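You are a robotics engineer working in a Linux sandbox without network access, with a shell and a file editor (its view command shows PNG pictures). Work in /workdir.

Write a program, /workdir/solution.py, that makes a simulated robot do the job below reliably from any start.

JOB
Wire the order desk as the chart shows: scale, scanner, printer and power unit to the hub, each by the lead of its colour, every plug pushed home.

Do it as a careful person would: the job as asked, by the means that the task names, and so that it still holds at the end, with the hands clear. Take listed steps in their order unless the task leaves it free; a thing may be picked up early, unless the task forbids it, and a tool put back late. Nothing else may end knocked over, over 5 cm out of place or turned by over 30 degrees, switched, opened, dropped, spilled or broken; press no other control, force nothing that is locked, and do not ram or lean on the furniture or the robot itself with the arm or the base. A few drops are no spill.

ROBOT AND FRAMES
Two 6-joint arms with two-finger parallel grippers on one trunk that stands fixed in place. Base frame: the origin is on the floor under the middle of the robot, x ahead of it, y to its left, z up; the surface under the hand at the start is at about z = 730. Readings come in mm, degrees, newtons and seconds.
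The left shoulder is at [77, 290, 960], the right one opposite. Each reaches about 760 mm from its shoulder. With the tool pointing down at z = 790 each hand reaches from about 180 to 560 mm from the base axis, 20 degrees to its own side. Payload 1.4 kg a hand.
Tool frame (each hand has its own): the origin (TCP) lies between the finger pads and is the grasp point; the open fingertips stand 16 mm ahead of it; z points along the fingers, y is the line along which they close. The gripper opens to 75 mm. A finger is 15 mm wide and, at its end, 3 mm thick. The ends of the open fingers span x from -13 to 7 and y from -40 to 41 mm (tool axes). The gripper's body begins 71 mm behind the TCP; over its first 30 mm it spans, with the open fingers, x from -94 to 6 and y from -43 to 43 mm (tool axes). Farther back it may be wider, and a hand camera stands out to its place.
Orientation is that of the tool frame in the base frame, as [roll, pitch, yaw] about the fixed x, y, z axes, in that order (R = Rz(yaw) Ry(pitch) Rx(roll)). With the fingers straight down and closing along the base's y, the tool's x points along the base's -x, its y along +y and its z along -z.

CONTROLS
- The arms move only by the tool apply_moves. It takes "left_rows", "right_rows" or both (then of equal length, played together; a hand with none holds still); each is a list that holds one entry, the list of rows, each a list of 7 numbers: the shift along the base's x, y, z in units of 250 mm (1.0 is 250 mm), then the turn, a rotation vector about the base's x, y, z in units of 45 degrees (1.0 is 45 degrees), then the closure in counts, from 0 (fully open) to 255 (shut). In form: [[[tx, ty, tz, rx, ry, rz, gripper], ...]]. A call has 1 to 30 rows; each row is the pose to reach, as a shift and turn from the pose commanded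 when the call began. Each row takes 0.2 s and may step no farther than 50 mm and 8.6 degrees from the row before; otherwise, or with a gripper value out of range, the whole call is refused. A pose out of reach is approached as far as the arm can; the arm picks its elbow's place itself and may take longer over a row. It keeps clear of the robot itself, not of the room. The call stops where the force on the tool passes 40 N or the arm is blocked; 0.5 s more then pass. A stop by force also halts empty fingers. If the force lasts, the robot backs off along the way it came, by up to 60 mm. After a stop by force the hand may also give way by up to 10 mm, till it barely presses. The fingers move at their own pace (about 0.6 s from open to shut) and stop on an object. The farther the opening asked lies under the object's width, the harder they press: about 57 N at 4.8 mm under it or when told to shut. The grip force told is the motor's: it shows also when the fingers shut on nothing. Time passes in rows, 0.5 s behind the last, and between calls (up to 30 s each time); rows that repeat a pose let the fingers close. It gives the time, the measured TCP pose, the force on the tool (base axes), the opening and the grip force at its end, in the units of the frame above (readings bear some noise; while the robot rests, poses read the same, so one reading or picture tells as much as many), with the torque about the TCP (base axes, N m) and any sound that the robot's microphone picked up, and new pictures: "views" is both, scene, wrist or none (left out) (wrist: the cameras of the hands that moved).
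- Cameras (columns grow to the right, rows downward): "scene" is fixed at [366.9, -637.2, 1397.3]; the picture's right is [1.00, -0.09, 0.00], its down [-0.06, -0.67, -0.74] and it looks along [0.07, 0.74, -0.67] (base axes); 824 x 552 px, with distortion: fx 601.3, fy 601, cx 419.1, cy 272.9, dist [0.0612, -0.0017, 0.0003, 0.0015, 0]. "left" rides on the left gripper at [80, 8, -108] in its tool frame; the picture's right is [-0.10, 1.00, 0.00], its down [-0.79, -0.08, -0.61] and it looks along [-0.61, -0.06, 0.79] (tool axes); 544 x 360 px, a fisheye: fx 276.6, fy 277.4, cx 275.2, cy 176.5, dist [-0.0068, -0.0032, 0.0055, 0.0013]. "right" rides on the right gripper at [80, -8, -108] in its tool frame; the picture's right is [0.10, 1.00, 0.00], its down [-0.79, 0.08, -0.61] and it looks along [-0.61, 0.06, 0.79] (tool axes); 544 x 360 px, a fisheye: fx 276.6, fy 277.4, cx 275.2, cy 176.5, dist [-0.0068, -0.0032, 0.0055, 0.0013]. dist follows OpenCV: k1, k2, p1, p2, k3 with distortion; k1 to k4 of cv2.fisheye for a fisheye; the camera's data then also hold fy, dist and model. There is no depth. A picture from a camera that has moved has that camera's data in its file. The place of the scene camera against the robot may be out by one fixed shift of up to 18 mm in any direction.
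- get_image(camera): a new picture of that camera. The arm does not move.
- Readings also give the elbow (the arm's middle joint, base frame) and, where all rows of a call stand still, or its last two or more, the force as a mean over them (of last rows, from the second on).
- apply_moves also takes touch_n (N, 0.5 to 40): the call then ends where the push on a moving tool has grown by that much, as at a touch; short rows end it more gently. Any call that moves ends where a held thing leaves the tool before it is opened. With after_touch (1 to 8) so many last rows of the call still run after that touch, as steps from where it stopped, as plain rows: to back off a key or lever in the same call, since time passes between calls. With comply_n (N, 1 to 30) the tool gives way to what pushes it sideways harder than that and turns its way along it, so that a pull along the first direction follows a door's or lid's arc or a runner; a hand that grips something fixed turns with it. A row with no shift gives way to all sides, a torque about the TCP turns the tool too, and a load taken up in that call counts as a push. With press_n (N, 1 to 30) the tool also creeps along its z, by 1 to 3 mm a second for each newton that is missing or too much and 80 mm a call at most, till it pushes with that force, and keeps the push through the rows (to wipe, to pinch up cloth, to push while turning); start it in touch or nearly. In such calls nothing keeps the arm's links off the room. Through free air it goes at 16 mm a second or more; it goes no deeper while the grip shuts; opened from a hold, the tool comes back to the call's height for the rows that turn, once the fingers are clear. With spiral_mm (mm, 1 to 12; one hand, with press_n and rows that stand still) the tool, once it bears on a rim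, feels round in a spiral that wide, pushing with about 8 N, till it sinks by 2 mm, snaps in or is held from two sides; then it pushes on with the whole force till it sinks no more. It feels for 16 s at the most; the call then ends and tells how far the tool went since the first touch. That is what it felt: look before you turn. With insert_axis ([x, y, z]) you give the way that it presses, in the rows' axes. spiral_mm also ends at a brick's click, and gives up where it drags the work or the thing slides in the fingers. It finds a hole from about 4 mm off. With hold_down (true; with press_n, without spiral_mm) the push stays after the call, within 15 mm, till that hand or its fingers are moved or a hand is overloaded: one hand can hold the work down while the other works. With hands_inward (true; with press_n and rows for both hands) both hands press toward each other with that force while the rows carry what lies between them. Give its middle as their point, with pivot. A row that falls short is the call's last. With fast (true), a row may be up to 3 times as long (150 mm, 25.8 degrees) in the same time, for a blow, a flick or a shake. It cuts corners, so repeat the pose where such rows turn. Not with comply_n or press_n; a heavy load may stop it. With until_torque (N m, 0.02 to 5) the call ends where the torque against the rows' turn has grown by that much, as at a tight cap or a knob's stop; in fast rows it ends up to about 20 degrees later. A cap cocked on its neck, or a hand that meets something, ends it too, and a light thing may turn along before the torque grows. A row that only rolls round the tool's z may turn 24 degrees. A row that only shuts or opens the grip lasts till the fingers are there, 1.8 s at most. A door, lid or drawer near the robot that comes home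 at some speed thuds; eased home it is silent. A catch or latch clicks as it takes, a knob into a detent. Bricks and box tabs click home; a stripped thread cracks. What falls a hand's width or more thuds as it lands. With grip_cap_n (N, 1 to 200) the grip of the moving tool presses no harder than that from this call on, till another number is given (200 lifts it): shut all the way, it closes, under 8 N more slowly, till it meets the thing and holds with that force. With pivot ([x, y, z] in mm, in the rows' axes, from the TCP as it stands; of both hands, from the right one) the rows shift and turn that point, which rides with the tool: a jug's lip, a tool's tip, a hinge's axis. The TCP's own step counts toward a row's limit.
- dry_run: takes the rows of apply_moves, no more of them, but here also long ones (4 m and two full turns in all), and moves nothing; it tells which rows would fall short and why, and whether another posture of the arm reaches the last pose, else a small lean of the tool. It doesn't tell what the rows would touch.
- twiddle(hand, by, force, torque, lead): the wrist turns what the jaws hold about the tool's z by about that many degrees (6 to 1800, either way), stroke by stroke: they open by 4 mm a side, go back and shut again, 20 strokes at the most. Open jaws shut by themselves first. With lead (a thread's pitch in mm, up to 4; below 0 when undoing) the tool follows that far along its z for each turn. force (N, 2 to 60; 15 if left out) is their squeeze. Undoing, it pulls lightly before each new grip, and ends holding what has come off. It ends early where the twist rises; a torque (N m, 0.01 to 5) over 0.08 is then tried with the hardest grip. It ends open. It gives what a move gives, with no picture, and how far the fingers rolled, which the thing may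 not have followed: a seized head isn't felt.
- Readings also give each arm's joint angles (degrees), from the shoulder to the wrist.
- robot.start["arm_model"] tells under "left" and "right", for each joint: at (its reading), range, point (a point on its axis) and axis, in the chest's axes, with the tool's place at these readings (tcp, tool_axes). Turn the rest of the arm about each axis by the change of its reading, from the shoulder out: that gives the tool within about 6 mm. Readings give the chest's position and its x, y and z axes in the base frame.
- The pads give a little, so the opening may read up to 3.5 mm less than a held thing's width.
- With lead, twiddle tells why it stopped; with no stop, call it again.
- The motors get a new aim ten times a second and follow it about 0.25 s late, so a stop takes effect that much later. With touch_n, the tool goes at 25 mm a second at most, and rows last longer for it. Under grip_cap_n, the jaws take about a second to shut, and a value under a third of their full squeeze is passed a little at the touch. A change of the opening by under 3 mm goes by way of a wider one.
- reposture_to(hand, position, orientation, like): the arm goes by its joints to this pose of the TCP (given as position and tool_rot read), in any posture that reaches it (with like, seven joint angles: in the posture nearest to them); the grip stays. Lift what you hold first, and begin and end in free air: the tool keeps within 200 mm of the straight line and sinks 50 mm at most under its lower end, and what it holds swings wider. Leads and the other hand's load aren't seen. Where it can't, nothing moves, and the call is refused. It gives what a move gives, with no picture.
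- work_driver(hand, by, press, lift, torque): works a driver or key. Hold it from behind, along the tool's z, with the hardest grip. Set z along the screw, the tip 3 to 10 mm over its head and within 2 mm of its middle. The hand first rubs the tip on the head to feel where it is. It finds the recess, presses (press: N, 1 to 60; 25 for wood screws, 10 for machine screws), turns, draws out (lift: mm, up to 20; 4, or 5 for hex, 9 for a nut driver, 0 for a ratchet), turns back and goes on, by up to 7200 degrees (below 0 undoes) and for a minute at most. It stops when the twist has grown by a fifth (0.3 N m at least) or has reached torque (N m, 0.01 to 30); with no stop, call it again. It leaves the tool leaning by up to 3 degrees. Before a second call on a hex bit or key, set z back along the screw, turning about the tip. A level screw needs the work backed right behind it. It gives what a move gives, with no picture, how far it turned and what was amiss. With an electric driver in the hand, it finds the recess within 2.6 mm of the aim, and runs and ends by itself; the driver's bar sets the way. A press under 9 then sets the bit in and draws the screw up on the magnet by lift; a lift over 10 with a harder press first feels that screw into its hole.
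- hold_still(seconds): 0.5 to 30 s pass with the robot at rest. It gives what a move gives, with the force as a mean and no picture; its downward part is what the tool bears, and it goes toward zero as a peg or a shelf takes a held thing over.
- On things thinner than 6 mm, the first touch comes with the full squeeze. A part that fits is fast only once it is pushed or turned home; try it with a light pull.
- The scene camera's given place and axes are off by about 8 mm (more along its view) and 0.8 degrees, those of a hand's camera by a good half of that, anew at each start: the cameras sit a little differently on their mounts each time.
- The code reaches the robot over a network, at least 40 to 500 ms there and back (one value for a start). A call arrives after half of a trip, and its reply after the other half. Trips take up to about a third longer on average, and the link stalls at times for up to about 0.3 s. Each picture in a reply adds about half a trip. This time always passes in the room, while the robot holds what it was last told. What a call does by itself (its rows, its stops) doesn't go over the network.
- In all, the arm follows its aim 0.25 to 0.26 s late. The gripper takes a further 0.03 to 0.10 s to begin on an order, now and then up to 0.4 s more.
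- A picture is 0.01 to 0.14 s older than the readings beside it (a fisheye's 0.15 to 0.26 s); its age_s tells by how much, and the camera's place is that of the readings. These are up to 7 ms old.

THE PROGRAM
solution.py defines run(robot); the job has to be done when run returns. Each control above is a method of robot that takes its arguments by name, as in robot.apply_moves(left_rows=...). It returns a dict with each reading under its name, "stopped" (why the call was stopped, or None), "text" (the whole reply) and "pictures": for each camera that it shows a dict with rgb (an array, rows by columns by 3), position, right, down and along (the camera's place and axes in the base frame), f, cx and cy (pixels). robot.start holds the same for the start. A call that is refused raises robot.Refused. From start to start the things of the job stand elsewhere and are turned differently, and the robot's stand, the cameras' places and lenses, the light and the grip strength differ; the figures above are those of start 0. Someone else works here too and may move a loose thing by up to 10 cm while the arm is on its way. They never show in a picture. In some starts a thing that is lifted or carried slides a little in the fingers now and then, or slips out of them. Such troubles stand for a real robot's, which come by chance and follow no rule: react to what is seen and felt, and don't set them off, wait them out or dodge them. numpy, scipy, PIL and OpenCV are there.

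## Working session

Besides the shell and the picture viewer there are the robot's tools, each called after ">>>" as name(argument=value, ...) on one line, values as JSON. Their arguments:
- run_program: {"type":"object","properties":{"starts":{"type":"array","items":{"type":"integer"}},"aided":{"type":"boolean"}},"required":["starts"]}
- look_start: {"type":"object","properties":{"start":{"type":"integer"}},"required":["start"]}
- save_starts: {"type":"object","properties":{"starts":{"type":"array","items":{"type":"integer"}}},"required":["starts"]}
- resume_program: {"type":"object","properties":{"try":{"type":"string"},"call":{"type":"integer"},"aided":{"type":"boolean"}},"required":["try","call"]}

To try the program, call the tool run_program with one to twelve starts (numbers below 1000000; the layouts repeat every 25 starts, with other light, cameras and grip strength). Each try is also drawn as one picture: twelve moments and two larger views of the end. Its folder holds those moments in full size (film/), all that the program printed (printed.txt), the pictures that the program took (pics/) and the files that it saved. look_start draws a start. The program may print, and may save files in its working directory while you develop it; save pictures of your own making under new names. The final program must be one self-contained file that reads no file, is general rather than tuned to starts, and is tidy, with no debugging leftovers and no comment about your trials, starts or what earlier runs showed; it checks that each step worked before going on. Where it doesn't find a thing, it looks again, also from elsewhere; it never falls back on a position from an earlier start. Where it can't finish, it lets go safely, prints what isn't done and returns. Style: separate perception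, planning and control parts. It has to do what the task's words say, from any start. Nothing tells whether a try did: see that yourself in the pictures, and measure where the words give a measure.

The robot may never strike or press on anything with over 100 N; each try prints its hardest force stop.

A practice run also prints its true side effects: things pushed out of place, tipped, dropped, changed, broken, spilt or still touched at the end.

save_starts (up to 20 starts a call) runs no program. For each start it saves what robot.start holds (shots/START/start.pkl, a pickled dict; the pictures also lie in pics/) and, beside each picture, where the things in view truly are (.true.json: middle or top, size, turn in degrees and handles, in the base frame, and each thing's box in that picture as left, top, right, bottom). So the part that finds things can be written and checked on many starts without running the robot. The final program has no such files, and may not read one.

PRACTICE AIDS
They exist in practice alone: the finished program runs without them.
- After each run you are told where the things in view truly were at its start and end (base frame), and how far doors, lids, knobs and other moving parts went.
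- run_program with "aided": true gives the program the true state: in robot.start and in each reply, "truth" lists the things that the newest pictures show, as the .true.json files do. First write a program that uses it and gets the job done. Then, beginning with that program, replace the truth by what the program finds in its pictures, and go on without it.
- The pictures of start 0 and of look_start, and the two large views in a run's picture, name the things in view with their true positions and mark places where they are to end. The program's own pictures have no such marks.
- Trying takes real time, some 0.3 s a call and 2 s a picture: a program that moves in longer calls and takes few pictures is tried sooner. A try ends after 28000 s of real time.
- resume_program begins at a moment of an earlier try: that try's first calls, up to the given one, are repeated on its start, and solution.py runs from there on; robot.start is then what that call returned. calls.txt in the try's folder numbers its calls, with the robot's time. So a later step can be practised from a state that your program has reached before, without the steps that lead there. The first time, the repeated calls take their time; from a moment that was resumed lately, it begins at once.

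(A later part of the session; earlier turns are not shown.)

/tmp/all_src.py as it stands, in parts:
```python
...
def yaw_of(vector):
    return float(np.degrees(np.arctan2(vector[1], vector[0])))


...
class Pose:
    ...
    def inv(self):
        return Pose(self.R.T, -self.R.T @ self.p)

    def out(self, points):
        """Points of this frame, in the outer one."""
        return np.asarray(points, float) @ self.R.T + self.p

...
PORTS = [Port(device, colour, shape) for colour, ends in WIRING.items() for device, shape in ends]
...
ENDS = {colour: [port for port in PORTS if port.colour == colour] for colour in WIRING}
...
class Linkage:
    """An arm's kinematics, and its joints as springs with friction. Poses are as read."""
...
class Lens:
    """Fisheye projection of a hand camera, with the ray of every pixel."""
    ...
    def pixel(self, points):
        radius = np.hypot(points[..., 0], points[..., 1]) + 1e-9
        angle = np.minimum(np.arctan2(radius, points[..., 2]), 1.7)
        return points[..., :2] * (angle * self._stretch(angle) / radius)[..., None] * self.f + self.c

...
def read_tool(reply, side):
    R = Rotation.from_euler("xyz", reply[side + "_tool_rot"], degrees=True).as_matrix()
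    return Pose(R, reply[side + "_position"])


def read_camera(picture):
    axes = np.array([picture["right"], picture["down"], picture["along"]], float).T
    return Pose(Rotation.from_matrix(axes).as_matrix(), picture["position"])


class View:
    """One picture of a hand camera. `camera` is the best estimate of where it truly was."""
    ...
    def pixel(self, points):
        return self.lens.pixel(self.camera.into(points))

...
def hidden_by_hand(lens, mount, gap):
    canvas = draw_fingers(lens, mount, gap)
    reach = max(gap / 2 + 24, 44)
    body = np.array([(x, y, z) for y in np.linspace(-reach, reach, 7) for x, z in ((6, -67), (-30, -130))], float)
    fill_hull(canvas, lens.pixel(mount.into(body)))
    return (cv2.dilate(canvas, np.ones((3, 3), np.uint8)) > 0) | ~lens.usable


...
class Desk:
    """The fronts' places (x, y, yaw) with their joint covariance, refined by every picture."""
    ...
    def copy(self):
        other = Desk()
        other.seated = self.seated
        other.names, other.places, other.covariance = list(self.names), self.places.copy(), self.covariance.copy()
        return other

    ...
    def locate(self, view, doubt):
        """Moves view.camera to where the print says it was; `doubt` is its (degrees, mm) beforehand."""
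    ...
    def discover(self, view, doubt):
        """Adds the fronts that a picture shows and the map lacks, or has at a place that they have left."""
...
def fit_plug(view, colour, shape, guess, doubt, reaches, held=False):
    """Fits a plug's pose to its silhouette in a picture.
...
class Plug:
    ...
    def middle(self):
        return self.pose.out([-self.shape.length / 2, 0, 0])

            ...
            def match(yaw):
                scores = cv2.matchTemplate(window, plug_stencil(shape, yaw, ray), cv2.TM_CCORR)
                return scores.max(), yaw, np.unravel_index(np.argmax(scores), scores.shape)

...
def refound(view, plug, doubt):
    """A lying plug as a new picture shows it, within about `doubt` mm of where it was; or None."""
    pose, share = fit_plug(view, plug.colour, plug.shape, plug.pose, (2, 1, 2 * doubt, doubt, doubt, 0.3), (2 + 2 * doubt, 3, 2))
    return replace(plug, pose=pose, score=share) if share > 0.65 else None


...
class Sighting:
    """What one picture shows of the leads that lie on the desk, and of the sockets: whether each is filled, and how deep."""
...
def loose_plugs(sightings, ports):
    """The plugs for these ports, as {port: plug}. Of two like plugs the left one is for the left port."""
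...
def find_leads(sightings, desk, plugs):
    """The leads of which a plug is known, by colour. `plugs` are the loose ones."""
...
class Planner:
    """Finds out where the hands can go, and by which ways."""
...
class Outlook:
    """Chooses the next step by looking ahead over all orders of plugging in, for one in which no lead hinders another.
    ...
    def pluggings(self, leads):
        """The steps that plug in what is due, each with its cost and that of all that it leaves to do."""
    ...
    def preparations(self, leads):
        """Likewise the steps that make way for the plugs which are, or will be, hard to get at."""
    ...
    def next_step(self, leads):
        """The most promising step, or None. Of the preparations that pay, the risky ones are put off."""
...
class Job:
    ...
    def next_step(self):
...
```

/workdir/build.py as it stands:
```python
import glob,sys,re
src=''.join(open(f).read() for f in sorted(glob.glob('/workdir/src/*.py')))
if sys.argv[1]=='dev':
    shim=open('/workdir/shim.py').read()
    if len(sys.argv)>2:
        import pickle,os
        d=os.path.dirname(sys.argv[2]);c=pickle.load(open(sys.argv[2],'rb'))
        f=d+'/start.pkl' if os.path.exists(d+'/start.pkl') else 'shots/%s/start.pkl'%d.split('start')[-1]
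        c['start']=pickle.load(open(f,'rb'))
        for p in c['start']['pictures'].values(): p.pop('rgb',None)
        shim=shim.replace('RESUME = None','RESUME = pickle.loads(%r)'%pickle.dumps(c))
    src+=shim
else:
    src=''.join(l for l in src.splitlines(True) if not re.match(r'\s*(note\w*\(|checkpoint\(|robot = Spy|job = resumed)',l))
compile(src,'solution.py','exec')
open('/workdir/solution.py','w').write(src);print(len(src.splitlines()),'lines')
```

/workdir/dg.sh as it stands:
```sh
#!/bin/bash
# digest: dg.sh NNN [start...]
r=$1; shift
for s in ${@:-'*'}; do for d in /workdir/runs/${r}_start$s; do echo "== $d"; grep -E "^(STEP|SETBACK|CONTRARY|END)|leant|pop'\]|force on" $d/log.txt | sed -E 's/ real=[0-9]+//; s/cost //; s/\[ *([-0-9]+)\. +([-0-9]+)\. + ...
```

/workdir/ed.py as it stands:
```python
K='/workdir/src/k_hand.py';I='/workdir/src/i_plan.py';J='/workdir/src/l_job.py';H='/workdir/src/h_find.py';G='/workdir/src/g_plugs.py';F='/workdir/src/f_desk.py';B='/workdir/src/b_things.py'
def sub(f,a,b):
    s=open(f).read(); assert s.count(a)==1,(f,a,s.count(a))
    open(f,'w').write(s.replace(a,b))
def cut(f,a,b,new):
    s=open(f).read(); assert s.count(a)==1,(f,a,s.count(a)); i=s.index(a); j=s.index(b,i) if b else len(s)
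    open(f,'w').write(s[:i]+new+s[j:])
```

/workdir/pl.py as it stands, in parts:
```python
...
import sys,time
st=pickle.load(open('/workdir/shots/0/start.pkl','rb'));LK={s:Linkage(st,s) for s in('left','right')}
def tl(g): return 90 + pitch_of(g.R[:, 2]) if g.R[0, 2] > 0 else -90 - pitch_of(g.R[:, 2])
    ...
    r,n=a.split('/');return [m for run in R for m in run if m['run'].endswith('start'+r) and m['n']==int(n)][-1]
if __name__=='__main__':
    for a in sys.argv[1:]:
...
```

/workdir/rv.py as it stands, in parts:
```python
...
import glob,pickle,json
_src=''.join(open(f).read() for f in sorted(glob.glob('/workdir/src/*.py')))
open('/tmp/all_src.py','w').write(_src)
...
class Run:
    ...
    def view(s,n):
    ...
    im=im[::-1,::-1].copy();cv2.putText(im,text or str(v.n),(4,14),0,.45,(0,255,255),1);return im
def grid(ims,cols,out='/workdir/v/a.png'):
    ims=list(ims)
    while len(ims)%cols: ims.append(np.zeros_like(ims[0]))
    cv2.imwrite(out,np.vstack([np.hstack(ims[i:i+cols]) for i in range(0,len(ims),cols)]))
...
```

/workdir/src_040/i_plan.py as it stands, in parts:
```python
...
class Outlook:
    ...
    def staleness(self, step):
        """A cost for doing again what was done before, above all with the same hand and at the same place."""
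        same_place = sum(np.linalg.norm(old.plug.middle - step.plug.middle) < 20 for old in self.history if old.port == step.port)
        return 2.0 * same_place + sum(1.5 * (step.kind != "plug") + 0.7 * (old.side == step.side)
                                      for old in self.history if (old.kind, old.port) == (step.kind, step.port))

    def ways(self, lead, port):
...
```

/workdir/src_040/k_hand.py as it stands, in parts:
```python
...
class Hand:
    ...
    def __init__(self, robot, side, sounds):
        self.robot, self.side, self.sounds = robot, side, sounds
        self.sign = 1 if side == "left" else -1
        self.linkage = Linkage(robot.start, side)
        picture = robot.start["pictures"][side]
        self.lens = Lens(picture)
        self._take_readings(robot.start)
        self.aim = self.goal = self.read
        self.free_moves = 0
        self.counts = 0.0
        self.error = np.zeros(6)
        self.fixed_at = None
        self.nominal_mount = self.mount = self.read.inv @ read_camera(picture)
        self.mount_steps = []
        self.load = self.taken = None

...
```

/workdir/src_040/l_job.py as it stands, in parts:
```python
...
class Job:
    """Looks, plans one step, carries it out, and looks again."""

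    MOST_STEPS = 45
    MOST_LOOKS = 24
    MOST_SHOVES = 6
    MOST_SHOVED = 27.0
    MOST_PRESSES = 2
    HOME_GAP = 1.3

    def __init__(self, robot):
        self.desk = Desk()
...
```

```bash
cd /workdir && cat > /tmp/r270.py <<'EOF'
import json,pickle,re,glob,sys
src=''.join(open(f).read() for f in sorted(glob.glob('/workdir/src/*.py')))
src=''.join(l for l in src.splitlines(True) if not re.match(r'\s*(note\w*\(|checkpoint\(|robot = Spy|job = resumed)',l))
exec(src)
st=pickle.load(open('/workdir/shots/0/start.pkl','rb'));LK={s:Linkage(st,s) for s in('left','right')}
MOUNT={s:read_tool(st,s).inv@read_camera(st['pictures'][s]) for s in LK}
def pic(run,n,gap,D):
    f=glob.glob(f'/workdir/runs/{run}/pics/{n:03d}_*.json')[0];side=f.split('_')[-1][:-5]
    p=json.load(open(f));p['rgb']=cv2.imread(f[:-4]+'png')[...,::-1].copy()
    lens=Lens(p);tool=read_camera(p)@MOUNT[side].inv
    v=View(lens,p,tool,gap);v.hidden=v.covered=hidden_by_hand(lens,MOUNT[side],gap)>0
    D.locate(v,(2.5,3));D.discover(v,(2.5,3));return v
def show(p): return None if p is None else (p.middle.round(1),'yaw %.0f pitch %.0f score %.2f grain %.2f'%(yaw_of(p.pose.R[:,0]),np.degrees(np.arcsin(p.pose.R[2,0])),p.score,p.grain))
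if __name__=='__main__':
    D=Desk();run='041_start270'
    for n in (4,5,6,7,8,9,10,11,12):
        try: pic(run,n,75,D)
        except IndexError: pass
    print(D.names,D.places)
    D.seated={p for p in PORTS if p.colour!='white'}
    S=[Sighting(pic(run,n,75,D),D) for n in (507,509)]
    for s in S: print(s.view.located,[show(p) for p in s.plugs])
    P=loose_plugs(S,ENDS['white']);plug=P[ENDS['white'][1]]
    v=pic(run,511,23.9,D);print(v.located,v.camera.p,[show(p) for p in Sighting(v,D,['white']).plugs])
    print('refound',show(refound(v,plug,3.0)),fit_plug(v,'white',plug.shape,plug.pose,(2,1,6,3,3,.3),(8,3,2))[1])
    for d in((2,1,6,3,3,.3),(2,8,8,3,3,2),(2,8,15,6,6,3)):
        pose,sh=fit_plug(v,'white',plug.shape,plug.pose,d,(10,8,3,2));print(d,show(replace(plug,pose=pose,score=sh)))
    im=np.clip(v.rgb[...,::-1]*1.3,0,255).astype(np.uint8);im=cv2.resize(im,None,fx=3,fy=3,interpolation=cv2.INTER_CUBIC)
    for q,c in((plug.pose,(0,0,255)),(pose,(0,255,0))):
        cv2.polylines(im,[cv2.convexHull((v.pixel(q.out(plug.shape.body))*3+1).astype(np.int32))],True,c,1)
    cv2.imwrite('/workdir/v/a.png',im[::-1,::-1][500:1080,300:1300])
    leads=tuple(find_leads(S,D,P).values());pickle.dump(None,open('/tmp/x.pkl','wb'))
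    Pl=Planner(D,LK);hist=[]
    for k in range(12):
        O=Outlook(Pl,hist);o=sorted(O.pluggings(leads)+O.preparations(leads),key=lambda o:o[0]);s=O.next_step(leads)
        print(k,s.kind,s.port.device,s.side,'|',' '.join('%s:%s=%.1f(%.1f)'%(q.kind,q.port.device,c,q.cost) for c,q in o[:6]));hist.append(s)
        if k==3: break
EOF
python /tmp/r270.py
```

```text
['bank', 'scale'] [[529.94689944 -99.55785375  -0.77538372]
 [541.59912554 115.01954411   8.04077428]]
True [(array([ 370. , -153.5,  736.3]), 'yaw 1 pitch 0 score 0.78 grain 0.92')]
True [(array([ 352.6, -205.9,  736.3]), 'yaw -15 pitch -1 score 0.87 grain 1.27'), (array([ 371.3, -155. ,  736.3]), 'yaw 1 pitch -0 score 0.87 grain 1.64')]
True [ 217.17755919 -180.1748428   803.85603315] [(array([ 369.2, -154.9,  736.2]), 'yaw 1 pitch -0 score 0.85 grain 1.48')]
refound None 0.3333333333333333
(2, 1, 6, 3, 3, 0.3) (array([ 348.6, -205.6,  736.2]), 'yaw -12 pitch -1 score 0.27 grain 1.27')
(2, 8, 8, 3, 3, 2) (array([ 349.2, -207.3,  735.9]), 'yaw -32 pitch -11 score 0.43 grain 1.27')
(2, 8, 15, 6, 6, 3) (array([ 346.2, -205.1,  734.7]), 'yaw -40 pitch 4 score 0.40 grain 1.27')
0 plug power right | plug:power=4.4(0.8) move:hub=6.0(3.6) draw:hub=8.1(5.5) draw:hub=8.3(5.5) move:hub=17.2(3.8) draw:hub=17.2(5.8)
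1 plug power right | plug:power=7.1(3.5) move:hub=8.7(3.6) draw:power=10.0(5.5) draw:hub=10.8(5.5) draw:hub=11.0(5.5) plug:hub=17.8(0.5)
2 plug power right | plug:power=9.8(6.2) draw:power=10.7(5.5) move:hub=11.4(3.6) move:hub=11.5(3.8) draw:hub=12.3(5.5) draw:hub=13.7(5.5)
3 draw power right | draw:power=11.4(5.5) move:hub=12.2(3.8) plug:power=12.5(8.9) draw:hub=13.0(5.5) move:hub=14.1(3.6) draw:hub=16.4(5.5)
```

View /workdir/v/a.png

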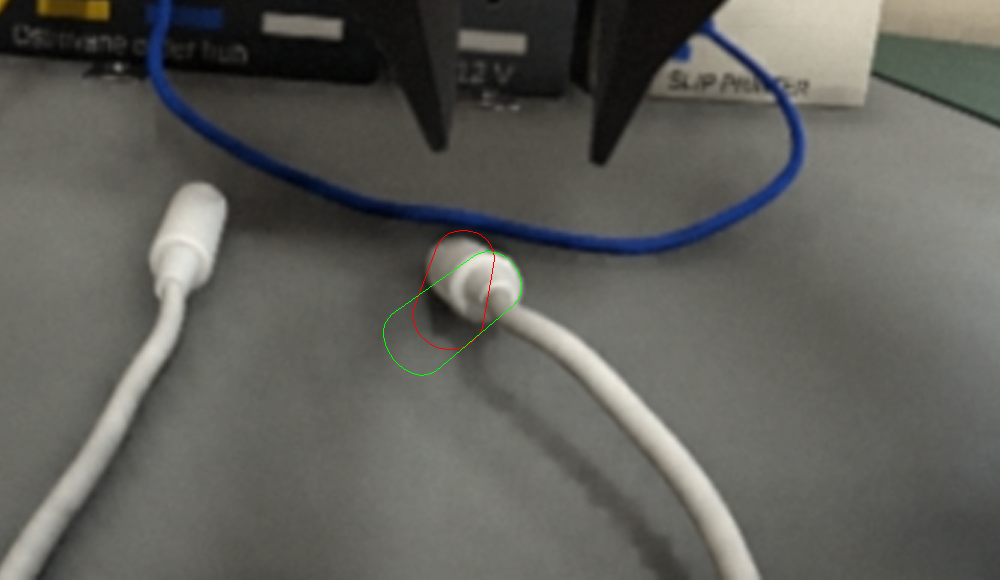

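```bash
cd /workdir && for f in runs/03[0-9]_start*/log.txt; do n=$(grep -c "SETBACK the plug is not where" $f); [ $n -gt 0 ] && echo -n "$(dirname $f | cut -d/ -f2):$n "; done; echo; cat runs/03[6-9]_start*/log.txt | grep SETBACK | cut -c1-60 | sed -E 's/row [0-9]+/row/' | sort | uniq -c | sort -rn; for r in 037 038 039; do echo -n "$r steps: "; for f in runs/${r}_start*/log.txt; do echo -n "$(grep -c ^STEP $f) "; done; echo; done
```

```text
036_start148:1 
     16 SETBACK the plug sits badly in the fingers
     15 SETBACK the plug has slid in the fingers
      3 SETBACK the plug does not go in
      3 SETBACK the fingers do not hold the plug
      3 SETBACK the fingers do not get down to the plug
      1 SETBACK the plug is not where it was seen
      1 SETBACK the plug does not come out
      1 SETBACK the arm falls short
037 steps: 15 9 10 14 9 10 11 9 15 10 10 12 
038 steps: 11 9 10 12 9 9 13 9 10 9 8 9 
039 steps: 11 10 19 13 10 10 11 13 10 12 12 18 
```

```bash
cd /workdir && cat > /tmp/e2.py <<'EOF'
from ed import *
sub(I,'''        return 2.0 * same_place + sum(1.5 * (step.kind != "plug") + 0.7 * (old.side == step.side)
                                      for old in self.history if (old.kind, old.port) == (step.kind, step.port))
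''','''        same_kind = [old for old in self.history if (old.kind, old.port) == (step.kind, step.port)]
        return (max(2.0 * same_place, 7.0 * same_place - 10)
                + sum(1.5 * (step.kind != "plug") + 0.7 * (old.side == step.side) for old in same_kind))
''')
sub(J,'MOST_STEPS = 45','MOST_STEPS = 60')
EOF
PYTHONPATH=/workdir python /tmp/e2.py && grep -n "1300" shim.py && sed -i 's/1300/2000/' shim.py && python build.py dev; pgrep -fa t20
```

```text
89:    if _S['t'] > 1300: note('END cut'); raise SystemExit
2755 lines
```

>>> run_program(starts=[298,292,295,278,300,301,323,317,320,303])

```text
start 298: the program ran to its end; ended at 1137 s after 480 calls; force stops 0; side effects: none; picture: runs/042_start298/film.png
truly, at the start (base frame, mm): red lead middle [311.0, 50.0, 734.0]; red plug middle [339.0, 142.0, 736.0], turned -42.0 degrees; red plug middle [411.0, 76.0, 735.0], turned -55.0 degrees; yellow lead middle [320.0, 302.0, 732.0]; yellow plug middle [414.0, 393.0, 734.0], turned -88.0 degrees; yellow plug middle [421.0, 217.0, 735.0], turned -88.0 degrees; blue lead middle [299.0, -177.0, 732.0]; blue plug middle [390.0, -275.0, 736.0], turned -96.0 degrees; blue plug middle [408.0, -100.0, 736.0], turned -96.0 degrees; white lead middle [313.0, 31.0, 734.0]; white plug middle [365.0, -42.0, 736.0], turned -119.0 degrees; white plug middle [409.0, 15.0, 737.0], turned -118.0 degrees; slip printer middle [574.0, -227.0, 794.0], turned -109.0 degrees; postal scale middle [563.0, 340.0, 768.0], turned -85.0 degrees
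truly, at the end (base frame, mm): red lead middle [386.0, 153.0, 753.0]; red plug middle [473.0, 191.0, 770.0], turned -89.0 degrees; red plug middle [470.0, 119.0, 770.0], turned -90.0 degrees; yellow lead middle [373.0, 168.0, 752.0]; yellow plug middle [463.0, 268.0, 770.0], turned -85.0 degrees; yellow plug middle [470.0, 73.0, 770.0], turned -90.0 degrees; blue lead middle [383.0, -54.0, 753.0]; blue plug middle [492.0, -152.0, 770.0], turned -109.0 degrees; blue plug middle [473.0, 27.0, 770.0], turned -90.0 degrees; white lead middle [386.0, -55.0, 753.0]; white plug middle [471.0, -91.0, 770.0], turned -90.0 degrees; white plug middle [471.0, -19.0, 770.0], turned -90.0 degrees; slip printer middle [574.0, -227.0, 794.0], turned -109.0 degrees; postal scale middle [563.0, 340.0, 768.0], turned -85.0 degrees
5 setbacks; All eight plugs are home.

start 292: the program ran to its end; ended at 683 s after 367 calls; force stops 0; side effects: none; picture: runs/042_start292/film.png
truly, at the start (base frame, mm): red lead middle [351.0, 108.0, 733.0]; red plug middle [437.0, 152.0, 736.0], turned -85.0 degrees; red plug middle [441.0, 80.0, 735.0], turned -85.0 degrees; yellow lead middle [322.0, 211.0, 733.0]; yellow plug middle [425.0, 293.0, 734.0], turned -93.0 degrees; yellow plug middle [415.0, 117.0, 735.0], turned -93.0 degrees; blue lead middle [225.0, -85.0, 733.0]; blue plug middle [318.0, -182.0, 736.0], turned -95.0 degrees; blue plug middle [333.0, -8.0, 736.0], turned -95.0 degrees; white lead middle [350.0, 2.0, 733.0]; white plug middle [439.0, -28.0, 736.0], turned -86.0 degrees; white plug middle [434.0, 44.0, 736.0], turned -86.0 degrees; postal scale middle [615.0, 333.0, 768.0], turned -89.0 degrees; slip printer middle [558.0, -206.0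, 794.0], turned -93.0 degrees
truly, at the end (base frame, mm): red lead middle [387.0, 152.0, 752.0]; red plug middle [473.0, 190.0, 770.0], turned -89.0 degrees; red plug middle [471.0, 119.0, 770.0], turned -90.0 degrees; yellow lead middle [397.0, 177.0, 755.0]; yellow plug middle [510.0, 268.0, 770.0], turned -89.0 degrees; yellow plug middle [470.0, 73.0, 770.0], turned -90.0 degrees; blue lead middle [368.0, -61.0, 748.0]; blue plug middle [458.0, -156.0, 770.0], turned -93.0 degrees; blue plug middle [472.0, 27.0, 770.0], turned -90.0 degrees; white lead middle [385.0, -54.0, 759.0]; white plug middle [471.0, -91.0, 770.0], turned -90.0 degrees; white plug middle [471.0, -19.0, 770.0], turned -90.0 degrees; slip printer middle [558.0, -206.0, 794.0], turned -93.0 degrees; postal scale middle [615.0, 333.0, 768.0], turned -89.0 degrees
1 setbacks; All eight plugs are home.

start 295: the program ran to its end; ended at 720 s after 346 calls; force stops 1, the hardest at 40 N; side effects: none; picture: runs/042_start295/film.png
truly, at the start (base frame, mm): red lead middle [345.0, 21.0, 733.0]; red plug middle [440.0, 11.0, 736.0], turned -118.0 degrees; red plug middle [405.0, -51.0, 735.0], turned -117.0 degrees; yellow lead middle [366.0, 164.0, 732.0]; yellow plug middle [460.0, 256.0, 734.0], turned -88.0 degrees; yellow plug middle [468.0, 80.0, 735.0], turned -88.0 degrees; blue lead middle [333.0, -287.0, 734.0]; blue plug middle [389.0, -409.0, 736.0], turned -114.0 degrees; blue plug middle [460.0, -248.0, 736.0], turned -114.0 degrees; white lead middle [340.0, -201.0, 733.0]; white plug middle [433.0, -192.0, 737.0], turned -63.0 degrees; white plug middle [400.0, -128.0, 736.0], turned -61.0 degrees; slip printer middle [640.0, -358.0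, 794.0], turned -87.0 degrees; postal scale middle [623.0, 192.0, 768.0], turned -81.0 degrees
truly, at the end (base frame, mm): red lead middle [436.0, 4.0, 753.0]; red plug middle [523.0, 41.0, 770.0], turned -90.0 degrees; red plug middle [520.0, -31.0, 770.0], turned -90.0 degrees; yellow lead middle [429.0, 15.0, 752.0]; yellow plug middle [528.0, 112.0, 770.0], turned -81.0 degrees; yellow plug middle [521.0, -77.0, 770.0], turned -90.0 degrees; blue lead middle [449.0, -220.0, 748.0]; blue plug middle [566.0, -307.0, 770.0], turned -92.0 degrees; blue plug middle [522.0, -123.0, 770.0], turned -90.0 degrees; white lead middle [435.0, -204.0, 759.0]; white plug middle [521.0, -241.0, 770.0], turned -90.0 degrees; white plug middle [521.0, -169.0, 770.0], turned -90.0 degrees; postal scale middle [623.0, 192.0, 768.0], turned -81.0 degrees; slip printer middle [667.0, -355.0, 794.0], turned -93.0 degrees
1 setbacks; All eight plugs are home.

start 278: the program ran to its end; ended at 1172 s after 514 calls; force stops 0; side effects: none; picture: runs/042_start278/film.png
truly, at the start (base frame, mm): red lead middle [408.0, 231.0, 734.0]; red plug middle [461.0, 312.0, 736.0], turned -54.0 degrees; red plug middle [501.0, 244.0, 735.0], turned -59.0 degrees; yellow lead middle [407.0, 350.0, 732.0]; yellow plug middle [457.0, 470.0, 734.0], turned -65.0 degrees; yellow plug middle [534.0, 312.0, 735.0], turned -64.0 degrees; blue lead middle [344.0, -190.0, 732.0]; blue plug middle [450.0, -272.0, 736.0], turned -87.0 degrees; blue plug middle [439.0, -96.0, 736.0], turned -87.0 degrees; white lead middle [390.0, -19.0, 733.0]; white plug middle [473.0, -63.0, 736.0], turned -95.0 degrees; white plug middle [480.0, 9.0, 736.0], turned -95.0 degrees
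truly, at the end (base frame, mm): red lead middle [437.0, 204.0, 751.0]; red plug middle [523.0, 241.0, 770.0], turned -90.0 degrees; red plug middle [521.0, 169.0, 770.0], turned -90.0 degrees; yellow lead middle [456.0, 231.0, 755.0]; yellow plug middle [575.0, 322.0, 769.0], turned -91.0 degrees; yellow plug middle [521.0, 123.0, 770.0], turned -90.0 degrees; blue lead middle [447.0, -18.0, 758.0]; blue plug middle [567.0, -117.0, 770.0], turned -105.0 degrees; blue plug middle [522.0, 77.0, 770.0], turned -90.0 degrees; white lead middle [436.0, -6.0, 754.0]; white plug middle [521.0, -41.0, 770.0], turned -90.0 degrees; white plug middle [521.0, 31.0, 770.0], turned -90.0 degrees; slip printer middle [654.0, -187.0, 794.0], turned -105.0 degrees; postal scale middle [683.0, 383.0, 768.0], turned -92.0 degrees
2 setbacks; All eight plugs are home.

start 300: the program ran to its end; ended at 637 s after 316 calls; force stops 0; side effects: none; picture: runs/042_start300/film.png
truly, at the start (base frame, mm): red lead middle [350.0, 150.0, 733.0]; red plug middle [445.0, 164.0, 736.0], turned -104.0 degrees; red plug middle [426.0, 95.0, 735.0], turned -103.0 degrees; yellow lead middle [396.0, 335.0, 732.0]; yellow plug middle [500.0, 415.0, 734.0], turned -95.0 degrees; yellow plug middle [486.0, 239.0, 735.0], turned -95.0 degrees; blue lead middle [348.0, -180.0, 732.0]; blue plug middle [433.0, -283.0, 736.0], turned -99.0 degrees; blue plug middle [462.0, -109.0, 736.0], turned -99.0 degrees; white lead middle [397.0, 35.0, 733.0]; white plug middle [477.0, -14.0, 736.0], turned -99.0 degrees; white plug middle [489.0, 56.0, 736.0], turned -100.0 degrees; slip printer middle [635.0, -228.0, 794.0], turned -97.0 degrees
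truly, at the end (base frame, mm): red lead middle [436.0, 154.0, 754.0]; red plug middle [523.0, 191.0, 770.0], turned -90.0 degrees; red plug middle [521.0, 119.0, 770.0], turned -90.0 degrees; yellow lead middle [454.0, 177.0, 758.0]; yellow plug middle [575.0, 273.0, 770.0], turned -82.0 degrees; yellow plug middle [520.0, 73.0, 770.0], turned -90.0 degrees; blue lead middle [434.0, -71.0, 755.0]; blue plug middle [539.0, -172.0, 770.0], turned -97.0 degrees; blue plug middle [522.0, 27.0, 770.0], turned -90.0 degrees; white lead middle [436.0, -54.0, 754.0]; white plug middle [521.0, -91.0, 770.0], turned -90.0 degrees; white plug middle [521.0, -19.0, 770.0], turned -90.0 degrees; slip printer middle [635.0, -228.0, 794.0], turned -97.0 degrees; postal scale middle [670.0, 352.0, 768.0], turned -82.0 degrees
0 setbacks; All eight plugs are home.

start 301: the program ran to its end; ended at 558 s after 290 calls; force stops 0; side effects: none; picture: runs/042_start301/film.png
truly, at the start (base frame, mm): red lead middle [307.0, -57.0, 736.0]; red plug middle [405.0, -50.0, 736.0], turned -109.0 degrees; red plug middle [374.0, -120.0, 735.0], turned -107.0 degrees; yellow lead middle [244.0, 230.0, 732.0]; yellow plug middle [342.0, 317.0, 734.0], turned -91.0 degrees; yellow plug middle [341.0, 141.0, 735.0], turned -91.0 degrees; blue lead middle [266.0, -309.0, 732.0]; blue plug middle [378.0, -381.0, 736.0], turned -82.0 degrees; blue plug middle [352.0, -207.0, 736.0], turned -82.0 degrees; white lead middle [310.0, -58.0, 733.0]; white plug middle [407.0, -84.0, 736.0], turned -87.0 degrees; white plug middle [384.0, -12.0, 736.0], turned -83.0 degrees; slip printer middle [563.0, -307.0, 794.0], turned -84.0 degrees; postal scale middle [576.0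, 231.0, 768.0], turned -91.0 degrees
truly, at the end (base frame, mm): red lead middle [336.0, 54.0, 754.0]; red plug middle [423.0, 91.0, 770.0], turned -90.0 degrees; red plug middle [420.0, 19.0, 770.0], turned -90.0 degrees; yellow lead middle [352.0, 79.0, 758.0]; yellow plug middle [469.0, 168.0, 770.0], turned -91.0 degrees; yellow plug middle [420.0, -27.0, 770.0], turned -90.0 degrees; blue lead middle [345.0, -182.0, 755.0]; blue plug middle [457.0, -272.0, 769.0], turned -84.0 degrees; blue plug middle [422.0, -73.0, 770.0], turned -90.0 degrees; white lead middle [336.0, -153.0, 753.0]; white plug middle [421.0, -191.0, 770.0], turned -90.0 degrees; white plug middle [421.0, -119.0, 770.0], turned -90.0 degrees; slip printer middle [564.0, -306.0, 794.0], turned -85.0 degrees; postal scale middle [576.0, 231.0, 768.0], turned -91.0 degrees
0 setbacks; All eight plugs are home.

start 323: the program ran to its end; ended at 1422 s after 582 calls; force stops 0; side effects: none; picture: runs/042_start323/film.png
truly, at the start (base frame, mm): red lead middle [311.0, 50.0, 734.0]; red plug middle [339.0, 142.0, 736.0], turned -42.0 degrees; red plug middle [411.0, 76.0, 735.0], turned -55.0 degrees; yellow lead middle [320.0, 302.0, 732.0]; yellow plug middle [414.0, 393.0, 734.0], turned -88.0 degrees; yellow plug middle [421.0, 217.0, 735.0], turned -88.0 degrees; blue lead middle [299.0, -177.0, 732.0]; blue plug middle [390.0, -275.0, 736.0], turned -96.0 degrees; blue plug middle [408.0, -100.0, 736.0], turned -96.0 degrees; white lead middle [313.0, 31.0, 734.0]; white plug middle [365.0, -42.0, 736.0], turned -119.0 degrees; white plug middle [409.0, 15.0, 737.0], turned -118.0 degrees; slip printer middle [574.0, -227.0, 794.0], turned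 -109.0 degrees; postal scale middle [563.0, 340.0, 768.0], turned -85.0 degrees
truly, at the end (base frame, mm): red lead middle [386.0, 153.0, 753.0]; red plug middle [473.0, 191.0, 770.0], turned -89.0 degrees; red plug middle [470.0, 119.0, 770.0], turned -90.0 degrees; yellow lead middle [372.0, 168.0, 753.0]; yellow plug middle [463.0, 268.0, 770.0], turned -85.0 degrees; yellow plug middle [470.0, 73.0, 770.0], turned -90.0 degrees; blue lead middle [384.0, -55.0, 751.0]; blue plug middle [492.0, -153.0, 770.0], turned -109.0 degrees; blue plug middle [472.0, 27.0, 770.0], turned -90.0 degrees; white lead middle [389.0, -45.0, 751.0]; white plug middle [471.0, -90.0, 770.0], turned -92.0 degrees; white plug middle [471.0, -19.0, 770.0], turned -91.0 degrees; slip printer middle [574.0, -227.0, 794.0], turned -109.0 degrees; postal scale middle [563.0, 340.0, 768.0], turned -85.0 degrees
2 setbacks; All eight plugs are home.

start 317: the program ran to its end; ended at 714 s after 367 calls; force stops 0; side effects: none; picture: runs/042_start317/film.png
truly, at the start (base frame, mm): red lead middle [351.0, 108.0, 733.0]; red plug middle [437.0, 152.0, 736.0], turned -85.0 degrees; red plug middle [441.0, 80.0, 735.0], turned -85.0 degrees; yellow lead middle [322.0, 211.0, 733.0]; yellow plug middle [425.0, 293.0, 734.0], turned -93.0 degrees; yellow plug middle [415.0, 117.0, 735.0], turned -93.0 degrees; blue lead middle [225.0, -85.0, 733.0]; blue plug middle [318.0, -182.0, 736.0], turned -95.0 degrees; blue plug middle [333.0, -8.0, 736.0], turned -95.0 degrees; white lead middle [350.0, 2.0, 733.0]; white plug middle [439.0, -28.0, 736.0], turned -86.0 degrees; white plug middle [434.0, 44.0, 736.0], turned -86.0 degrees; postal scale middle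 [615.0, 333.0, 768.0], turned -89.0 degrees; slip printer middle [558.0, -206.0, 794.0], turned -93.0 degrees
truly, at the end (base frame, mm): red lead middle [385.0, 154.0, 756.0]; red plug middle [473.0, 191.0, 770.0], turned -90.0 degrees; red plug middle [470.0, 119.0, 769.0], turned -90.0 degrees; yellow lead middle [399.0, 176.0, 749.0]; yellow plug middle [510.0, 268.0, 770.0], turned -89.0 degrees; yellow plug middle [471.0, 73.0, 770.0], turned -90.0 degrees; blue lead middle [368.0, -60.0, 748.0]; blue plug middle [458.0, -156.0, 770.0], turned -94.0 degrees; blue plug middle [472.0, 27.0, 770.0], turned -90.0 degrees; white lead middle [385.0, -54.0, 758.0]; white plug middle [471.0, -91.0, 770.0], turned -90.0 degrees; white plug middle [471.0, -19.0, 770.0], turned -90.0 degrees; slip printer middle [558.0, -206.0, 794.0], turned -93.0 degrees; postal scale middle [615.0, 333.0, 768.0], turned -89.0 degrees
0 setbacks; All eight plugs are home.

start 320: the program ran to its end; ended at 606 s after 341 calls; force stops 0; side effects: none; picture: runs/042_start320/film.png
truly, at the start (base frame, mm): red lead middle [345.0, 21.0, 733.0]; red plug middle [440.0, 11.0, 736.0], turned -118.0 degrees; red plug middle [405.0, -51.0, 735.0], turned -117.0 degrees; yellow lead middle [366.0, 164.0, 732.0]; yellow plug middle [460.0, 256.0, 734.0], turned -88.0 degrees; yellow plug middle [468.0, 80.0, 735.0], turned -88.0 degrees; blue lead middle [333.0, -287.0, 734.0]; blue plug middle [389.0, -409.0, 736.0], turned -114.0 degrees; blue plug middle [460.0, -248.0, 736.0], turned -114.0 degrees; white lead middle [340.0, -201.0, 733.0]; white plug middle [433.0, -192.0, 737.0], turned -63.0 degrees; white plug middle [400.0, -128.0, 736.0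], turned -61.0 degrees; slip printer middle [640.0, -358.0, 794.0], turned -87.0 degrees; postal scale middle [623.0, 192.0, 768.0], turned -81.0 degrees
truly, at the end (base frame, mm): red lead middle [436.0, 4.0, 754.0]; red plug middle [523.0, 41.0, 770.0], turned -90.0 degrees; red plug middle [520.0, -31.0, 770.0], turned -90.0 degrees; yellow lead middle [429.0, 14.0, 754.0]; yellow plug middle [528.0, 112.0, 770.0], turned -81.0 degrees; yellow plug middle [520.0, -77.0, 770.0], turned -90.0 degrees; blue lead middle [433.0, -224.0, 754.0]; blue plug middle [535.0, -319.0, 770.0], turned -87.0 degrees; blue plug middle [522.0, -123.0, 770.0], turned -90.0 degrees; white lead middle [436.0, -206.0, 753.0]; white plug middle [521.0, -241.0, 770.0], turned -90.0 degrees; white plug middle [521.0, -169.0, 770.0], turned -90.0 degrees; postal scale middle [623.0, 192.0, 768.0], turned -81.0 degrees; slip printer middle [640.0, -358.0, 794.0], turned -87.0 degrees
1 setbacks; All eight plugs are home.

start 303: the program ran to its end; ended at 489 s after 280 calls; force stops 0; side effects: none; picture: runs/042_start303/film.png
truly, at the start (base frame, mm): red lead middle [408.0, 231.0, 734.0]; red plug middle [461.0, 312.0, 736.0], turned -54.0 degrees; red plug middle [501.0, 244.0, 735.0], turned -59.0 degrees; yellow lead middle [407.0, 350.0, 732.0]; yellow plug middle [457.0, 470.0, 734.0], turned -65.0 degrees; yellow plug middle [534.0, 312.0, 735.0], turned -64.0 degrees; blue lead middle [344.0, -190.0, 732.0]; blue plug middle [450.0, -272.0, 736.0], turned -87.0 degrees; blue plug middle [439.0, -96.0, 736.0], turned -87.0 degrees; white lead middle [390.0, -19.0, 733.0]; white plug middle [473.0, -63.0, 736.0], turned -95.0 degrees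; white plug middle [480.0, 9.0, 736.0], turned -95.0 degrees; postal scale middle [675.0, 377.0, 768.0], turned -87.0 degrees
truly, at the end (base frame, mm): red lead middle [437.0, 204.0, 753.0]; red plug middle [523.0, 241.0, 770.0], turned -90.0 degrees; red plug middle [520.0, 169.0, 770.0], turned -90.0 degrees; yellow lead middle [455.0, 229.0, 759.0]; yellow plug middle [575.0, 320.0, 770.0], turned -91.0 degrees; yellow plug middle [521.0, 123.0, 770.0], turned -90.0 degrees; blue lead middle [447.0, -17.0, 757.0]; blue plug middle [567.0, -117.0, 770.0], turned -105.0 degrees; blue plug middle [522.0, 77.0, 770.0], turned -90.0 degrees; white lead middle [436.0, -6.0, 753.0]; white plug middle [521.0, -41.0, 770.0], turned -90.0 degrees; white plug middle [521.0, 31.0, 770.0], turned -90.0 degrees; slip printer middle [654.0, -187.0, 794.0], turned -105.0 degrees; postal scale middle [682.0, 382.0, 768.0], turned -91.0 degrees
0 setbacks; All eight plugs are home.
```

```bash
cd /workdir; ./dg.sh 042 295 278 323 298 | cut -c1-105
```

```text
== /workdir/runs/042_start295
#15 t=29 move w/pow right tilt 35 5.1 (433,-190) yaw 28 SPOT (496,-301) sb1.3
#37 t=92 plug r/hub left tilt 46 0.3 (406,-51) yaw -28 
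#63 t=164 plug w/hub right tilt 42 1.0 (406,-129) yaw 56 sb1.7
#91 t=242 plug y/sca left tilt 50 2.0 (464,257) yaw 2 
#115 t=283 plug y/hub right tilt 42 0.5 (470,75) yaw 39 
#144 t=335 plug r/sca left tilt 50 0.1 (470,35) yaw 17 
#169 t=375 plug b/hub right tilt 42 0.2 (458,-246) yaw -25 
#194 t=433 plug b/pri right tilt 42 1.3 (392,-396) yaw -63 
 #261 t=578 r 6 [548.3, -320.0, 812.8] F [0.3, 0.3, 0.3] gap 13.8 ['stopped in row 3 (right hand): the fo
   => stopped in row 3 (right hand): the force on the tool passed its limit at 40 N (the readings are fro
#272 t=597 draw w/pow right tilt 5 5.5 (435,-261) yaw -22 SPOT (445,-219) 
#286 t=628 plug b/pri right tilt 42 1.0 (455,-353) yaw -30 
#310 t=666 plug w/pow right tilt 42 0.1 (495,-254) yaw -14 
END t=716 {'snap': 8, 'pop': 0} []
== /workdir/runs/042_start278
shove
#26 t=57 plug r/sca left tilt 50 0.4 (463,310) yaw 36 
#75 t=185 draw r/hub left tilt 5 5.5 (424,185) yaw 2 SPOT (403,153) 
#92 t=240 draw y/sca left tilt 5 6.0 (357,374) yaw 95 SPOT (292,448) 
#107 t=287 move y/hub left tilt 35 3.5 (493,326) yaw -2 SPOT (461,322) 
#126 t=341 plug y/sca left tilt 42 1.8 (428,477) yaw -8 
   => the plug does not go in
#184 t=462 plug y/sca left tilt 42 2.5 (534,465) yaw -0 
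#207 t=506 move r/hub left tilt 35 3.6 (486,175) yaw -4 SPOT (499,88) 
#231 t=560 unplug r/sca left tilt 50 7.4 (522,240) yaw -0 SPOT (481,200) 
   => the plug does not come out
#250 t=621 move r/hub left tilt 35 6.0 (484,93) yaw -36 SPOT (479,53) 
#274 t=688 unplug r/sca left tilt 50 11.8 (522,240) yaw -0 SPOT (480,180) 
 #285 t=732 l 4 [451.0, 246.1, 745.6] F [-0.3, 0.2, 1.4] gap 10.4 ['heard: pop']
#297 t=752 plug r/hub left tilt 46 0.0 (448,121) yaw 5 
#324 t=814 plug y/hub left tilt 42 0.4 (475,273) yaw 35 
#356 t=877 draw r/sca left tilt 20 6.3 (466,222) yaw -33 SPOT (474,262) 
#372 t=911 plug r/sca left tilt 50 0.8 (511,236) yaw -13 
#400 t=966 plug b/hub left tilt 42 0.0 (439,-96) yaw 3 
#427 t=1021 plug b/pri right tilt 42 0.8 (436,-200) yaw -50 
#453 t=1068 plug w/pow right tilt 42 0.0 (475,-64) yaw -4 
#474 t=1103 plug w/hub right tilt 42 0.0 (490,14) yaw -4 
END t=1166 {'snap': 9, 'pop': 1} []
== /workdir/runs/042_start323
#12 t=24 move b/hub left tilt 35 3.7 (407,-98) yaw -7 SPOT (410,-158) 
#37 t=99 move y/hub left tilt 35 3.6 (421,219) yaw 2 SPOT (427,254) 
#58 t=163 move w/hub left tilt 35 4.8 (410,16) yaw -29 SPOT (368,82) sr0.8
#85 t=243 move r/sca right tilt 35 6.2 (330,137) yaw 48 SPOT (448,137) sw2.3
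#111 t=319 plug r/hub left tilt 46 0.0 (418,61) yaw -4 
#138 t=380 move w/pow left tilt 35 3.4 (366,-37) yaw -36 SPOT (429,-90) 
   => the plug is not where it was seen
#148 t=432 unplug r/hub left tilt 46 8.8 (470,120) yaw 0 SPOT (408,100) 
 #159 t=480 l 4 [402.6, 122.8, 751.7] F [2.4, -1.9, -0.4] gap 15.7 ['heard: pop']
#172 t=502 plug w/hub left tilt 42 1.7 (443,73) yaw -53 
#207 t=570 move w/pow left tilt 35 21.6 (317,-25) yaw -86 SPOT (429,-50) sr14.0
#230 t=642 unplug w/hub right tilt 42 8.6 (470,-18) yaw 0 SPOT (389,-38) 
 #240 t=689 r 4 [408.3, -6.1, 773.4] F [1.7, 1.8, 0.2] gap 10.5 ['heard: pop']
#255 t=715 plug w/pow right tilt 42 4.7 (379,-65) yaw -28 cw4.5 sr14.0
#285 t=796 move r/sca left tilt 35 4.7 (429,133) yaw 18 SPOT (408,213) 
#307 t=861 draw r/sca left tilt 5 6.0 (298,89) yaw -73 SPOT (301,170) 
#324 t=925 draw w/hub left tilt 5 5.5 (391,6) yaw -4 SPOT (369,-26) 
#342 t=981 plug r/hub left tilt 46 2.0 (363,46) yaw -63 
   => the plug sits badly in the fingers
#366 t=1030 plug y/hub left tilt 42 0.4 (418,255) yaw 8 
#394 t=1080 plug y/sca left tilt 42 0.9 (410,366) yaw 53 
#423 t=1132 plug r/hub left tilt 46 1.4 (419,122) yaw -7 
#448 t=1175 plug b/hub left tilt 42 0.0 (397,-159) yaw -9 
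#480 t=1239 plug r/sca left tilt 50 0.3 (437,222) yaw 10 
#510 t=1299 plug b/pri right tilt 42 0.9 (389,-250) yaw -51 
#542 t=1355 plug w/hub right tilt 50 1.7 (429,4) yaw 36 cb0.8
END t=1417 {'snap': 10, 'pop': 2} []
== /workdir/runs/042_start298
#17 t=29 move b/hub left tilt 35 3.7 (410,-99) yaw -5 SPOT (412,-159) 
#42 t=96 move y/hub left tilt 35 3.6 (422,218) yaw 2 SPOT (427,254) 
#64 t=154 move w/hub left tilt 35 4.7 (411,15) yaw -29 SPOT (369,82) sr0.7
#91 t=224 move r/hub left tilt 20 7.0 (398,71) yaw 36 SPOT (408,131) cw2.5 sw0.9
#116 t=288 move w/pow left tilt 35 11.0 (368,-37) yaw -36 SPOT (430,-90) sr7.7
   => the plug is not where it was seen
#131 t=346 plug r/sca left tilt 50 0.4 (344,154) yaw 24 sw2.5
   => the plug sits badly in the fingers
#153 t=408 move w/pow right tilt 20 5.6 (351,7) yaw -39 SPOT (410,-50) 
   => the plug is not where it was seen
#163 t=452 move w/hub left tilt 35 9.9 (383,83) yaw -68 SPOT (450,2) sr2.8
#188 t=517 plug r/hub left tilt 46 0.0 (418,104) yaw 1 
#215 t=578 plug y/sca left tilt 42 2.1 (415,395) yaw -1 
#244 t=644 plug y/hub left tilt 42 0.8 (414,244) yaw 48 
   => the plug has slid in the fingers
#268 t=700 plug y/hub left tilt 42 1.2 (388,245) yaw 38 
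#298 t=769 plug r/sca left tilt 50 0.9 (418,199) yaw 23 
   => the plug has slid in the fingers
#321 t=824 plug r/sca left tilt 50 3.7 (419,195) yaw 17 
#346 t=888 plug b/hub left tilt 42 0.0 (399,-159) yaw -9 
#374 t=959 plug b/pri right tilt 42 0.9 (392,-255) yaw -53 
#406 t=1020 plug w/pow right tilt 42 0.9 (409,-16) yaw 29 
#428 t=1061 draw w/hub left tilt 5 6.1 (380,-12) yaw 12 SPOT (390,-55) 
#442 t=1090 plug w/hub right tilt 42 0.1 (436,-34) yaw 13 
END t=1133 {'snap': 8, 'pop': 0} []
```

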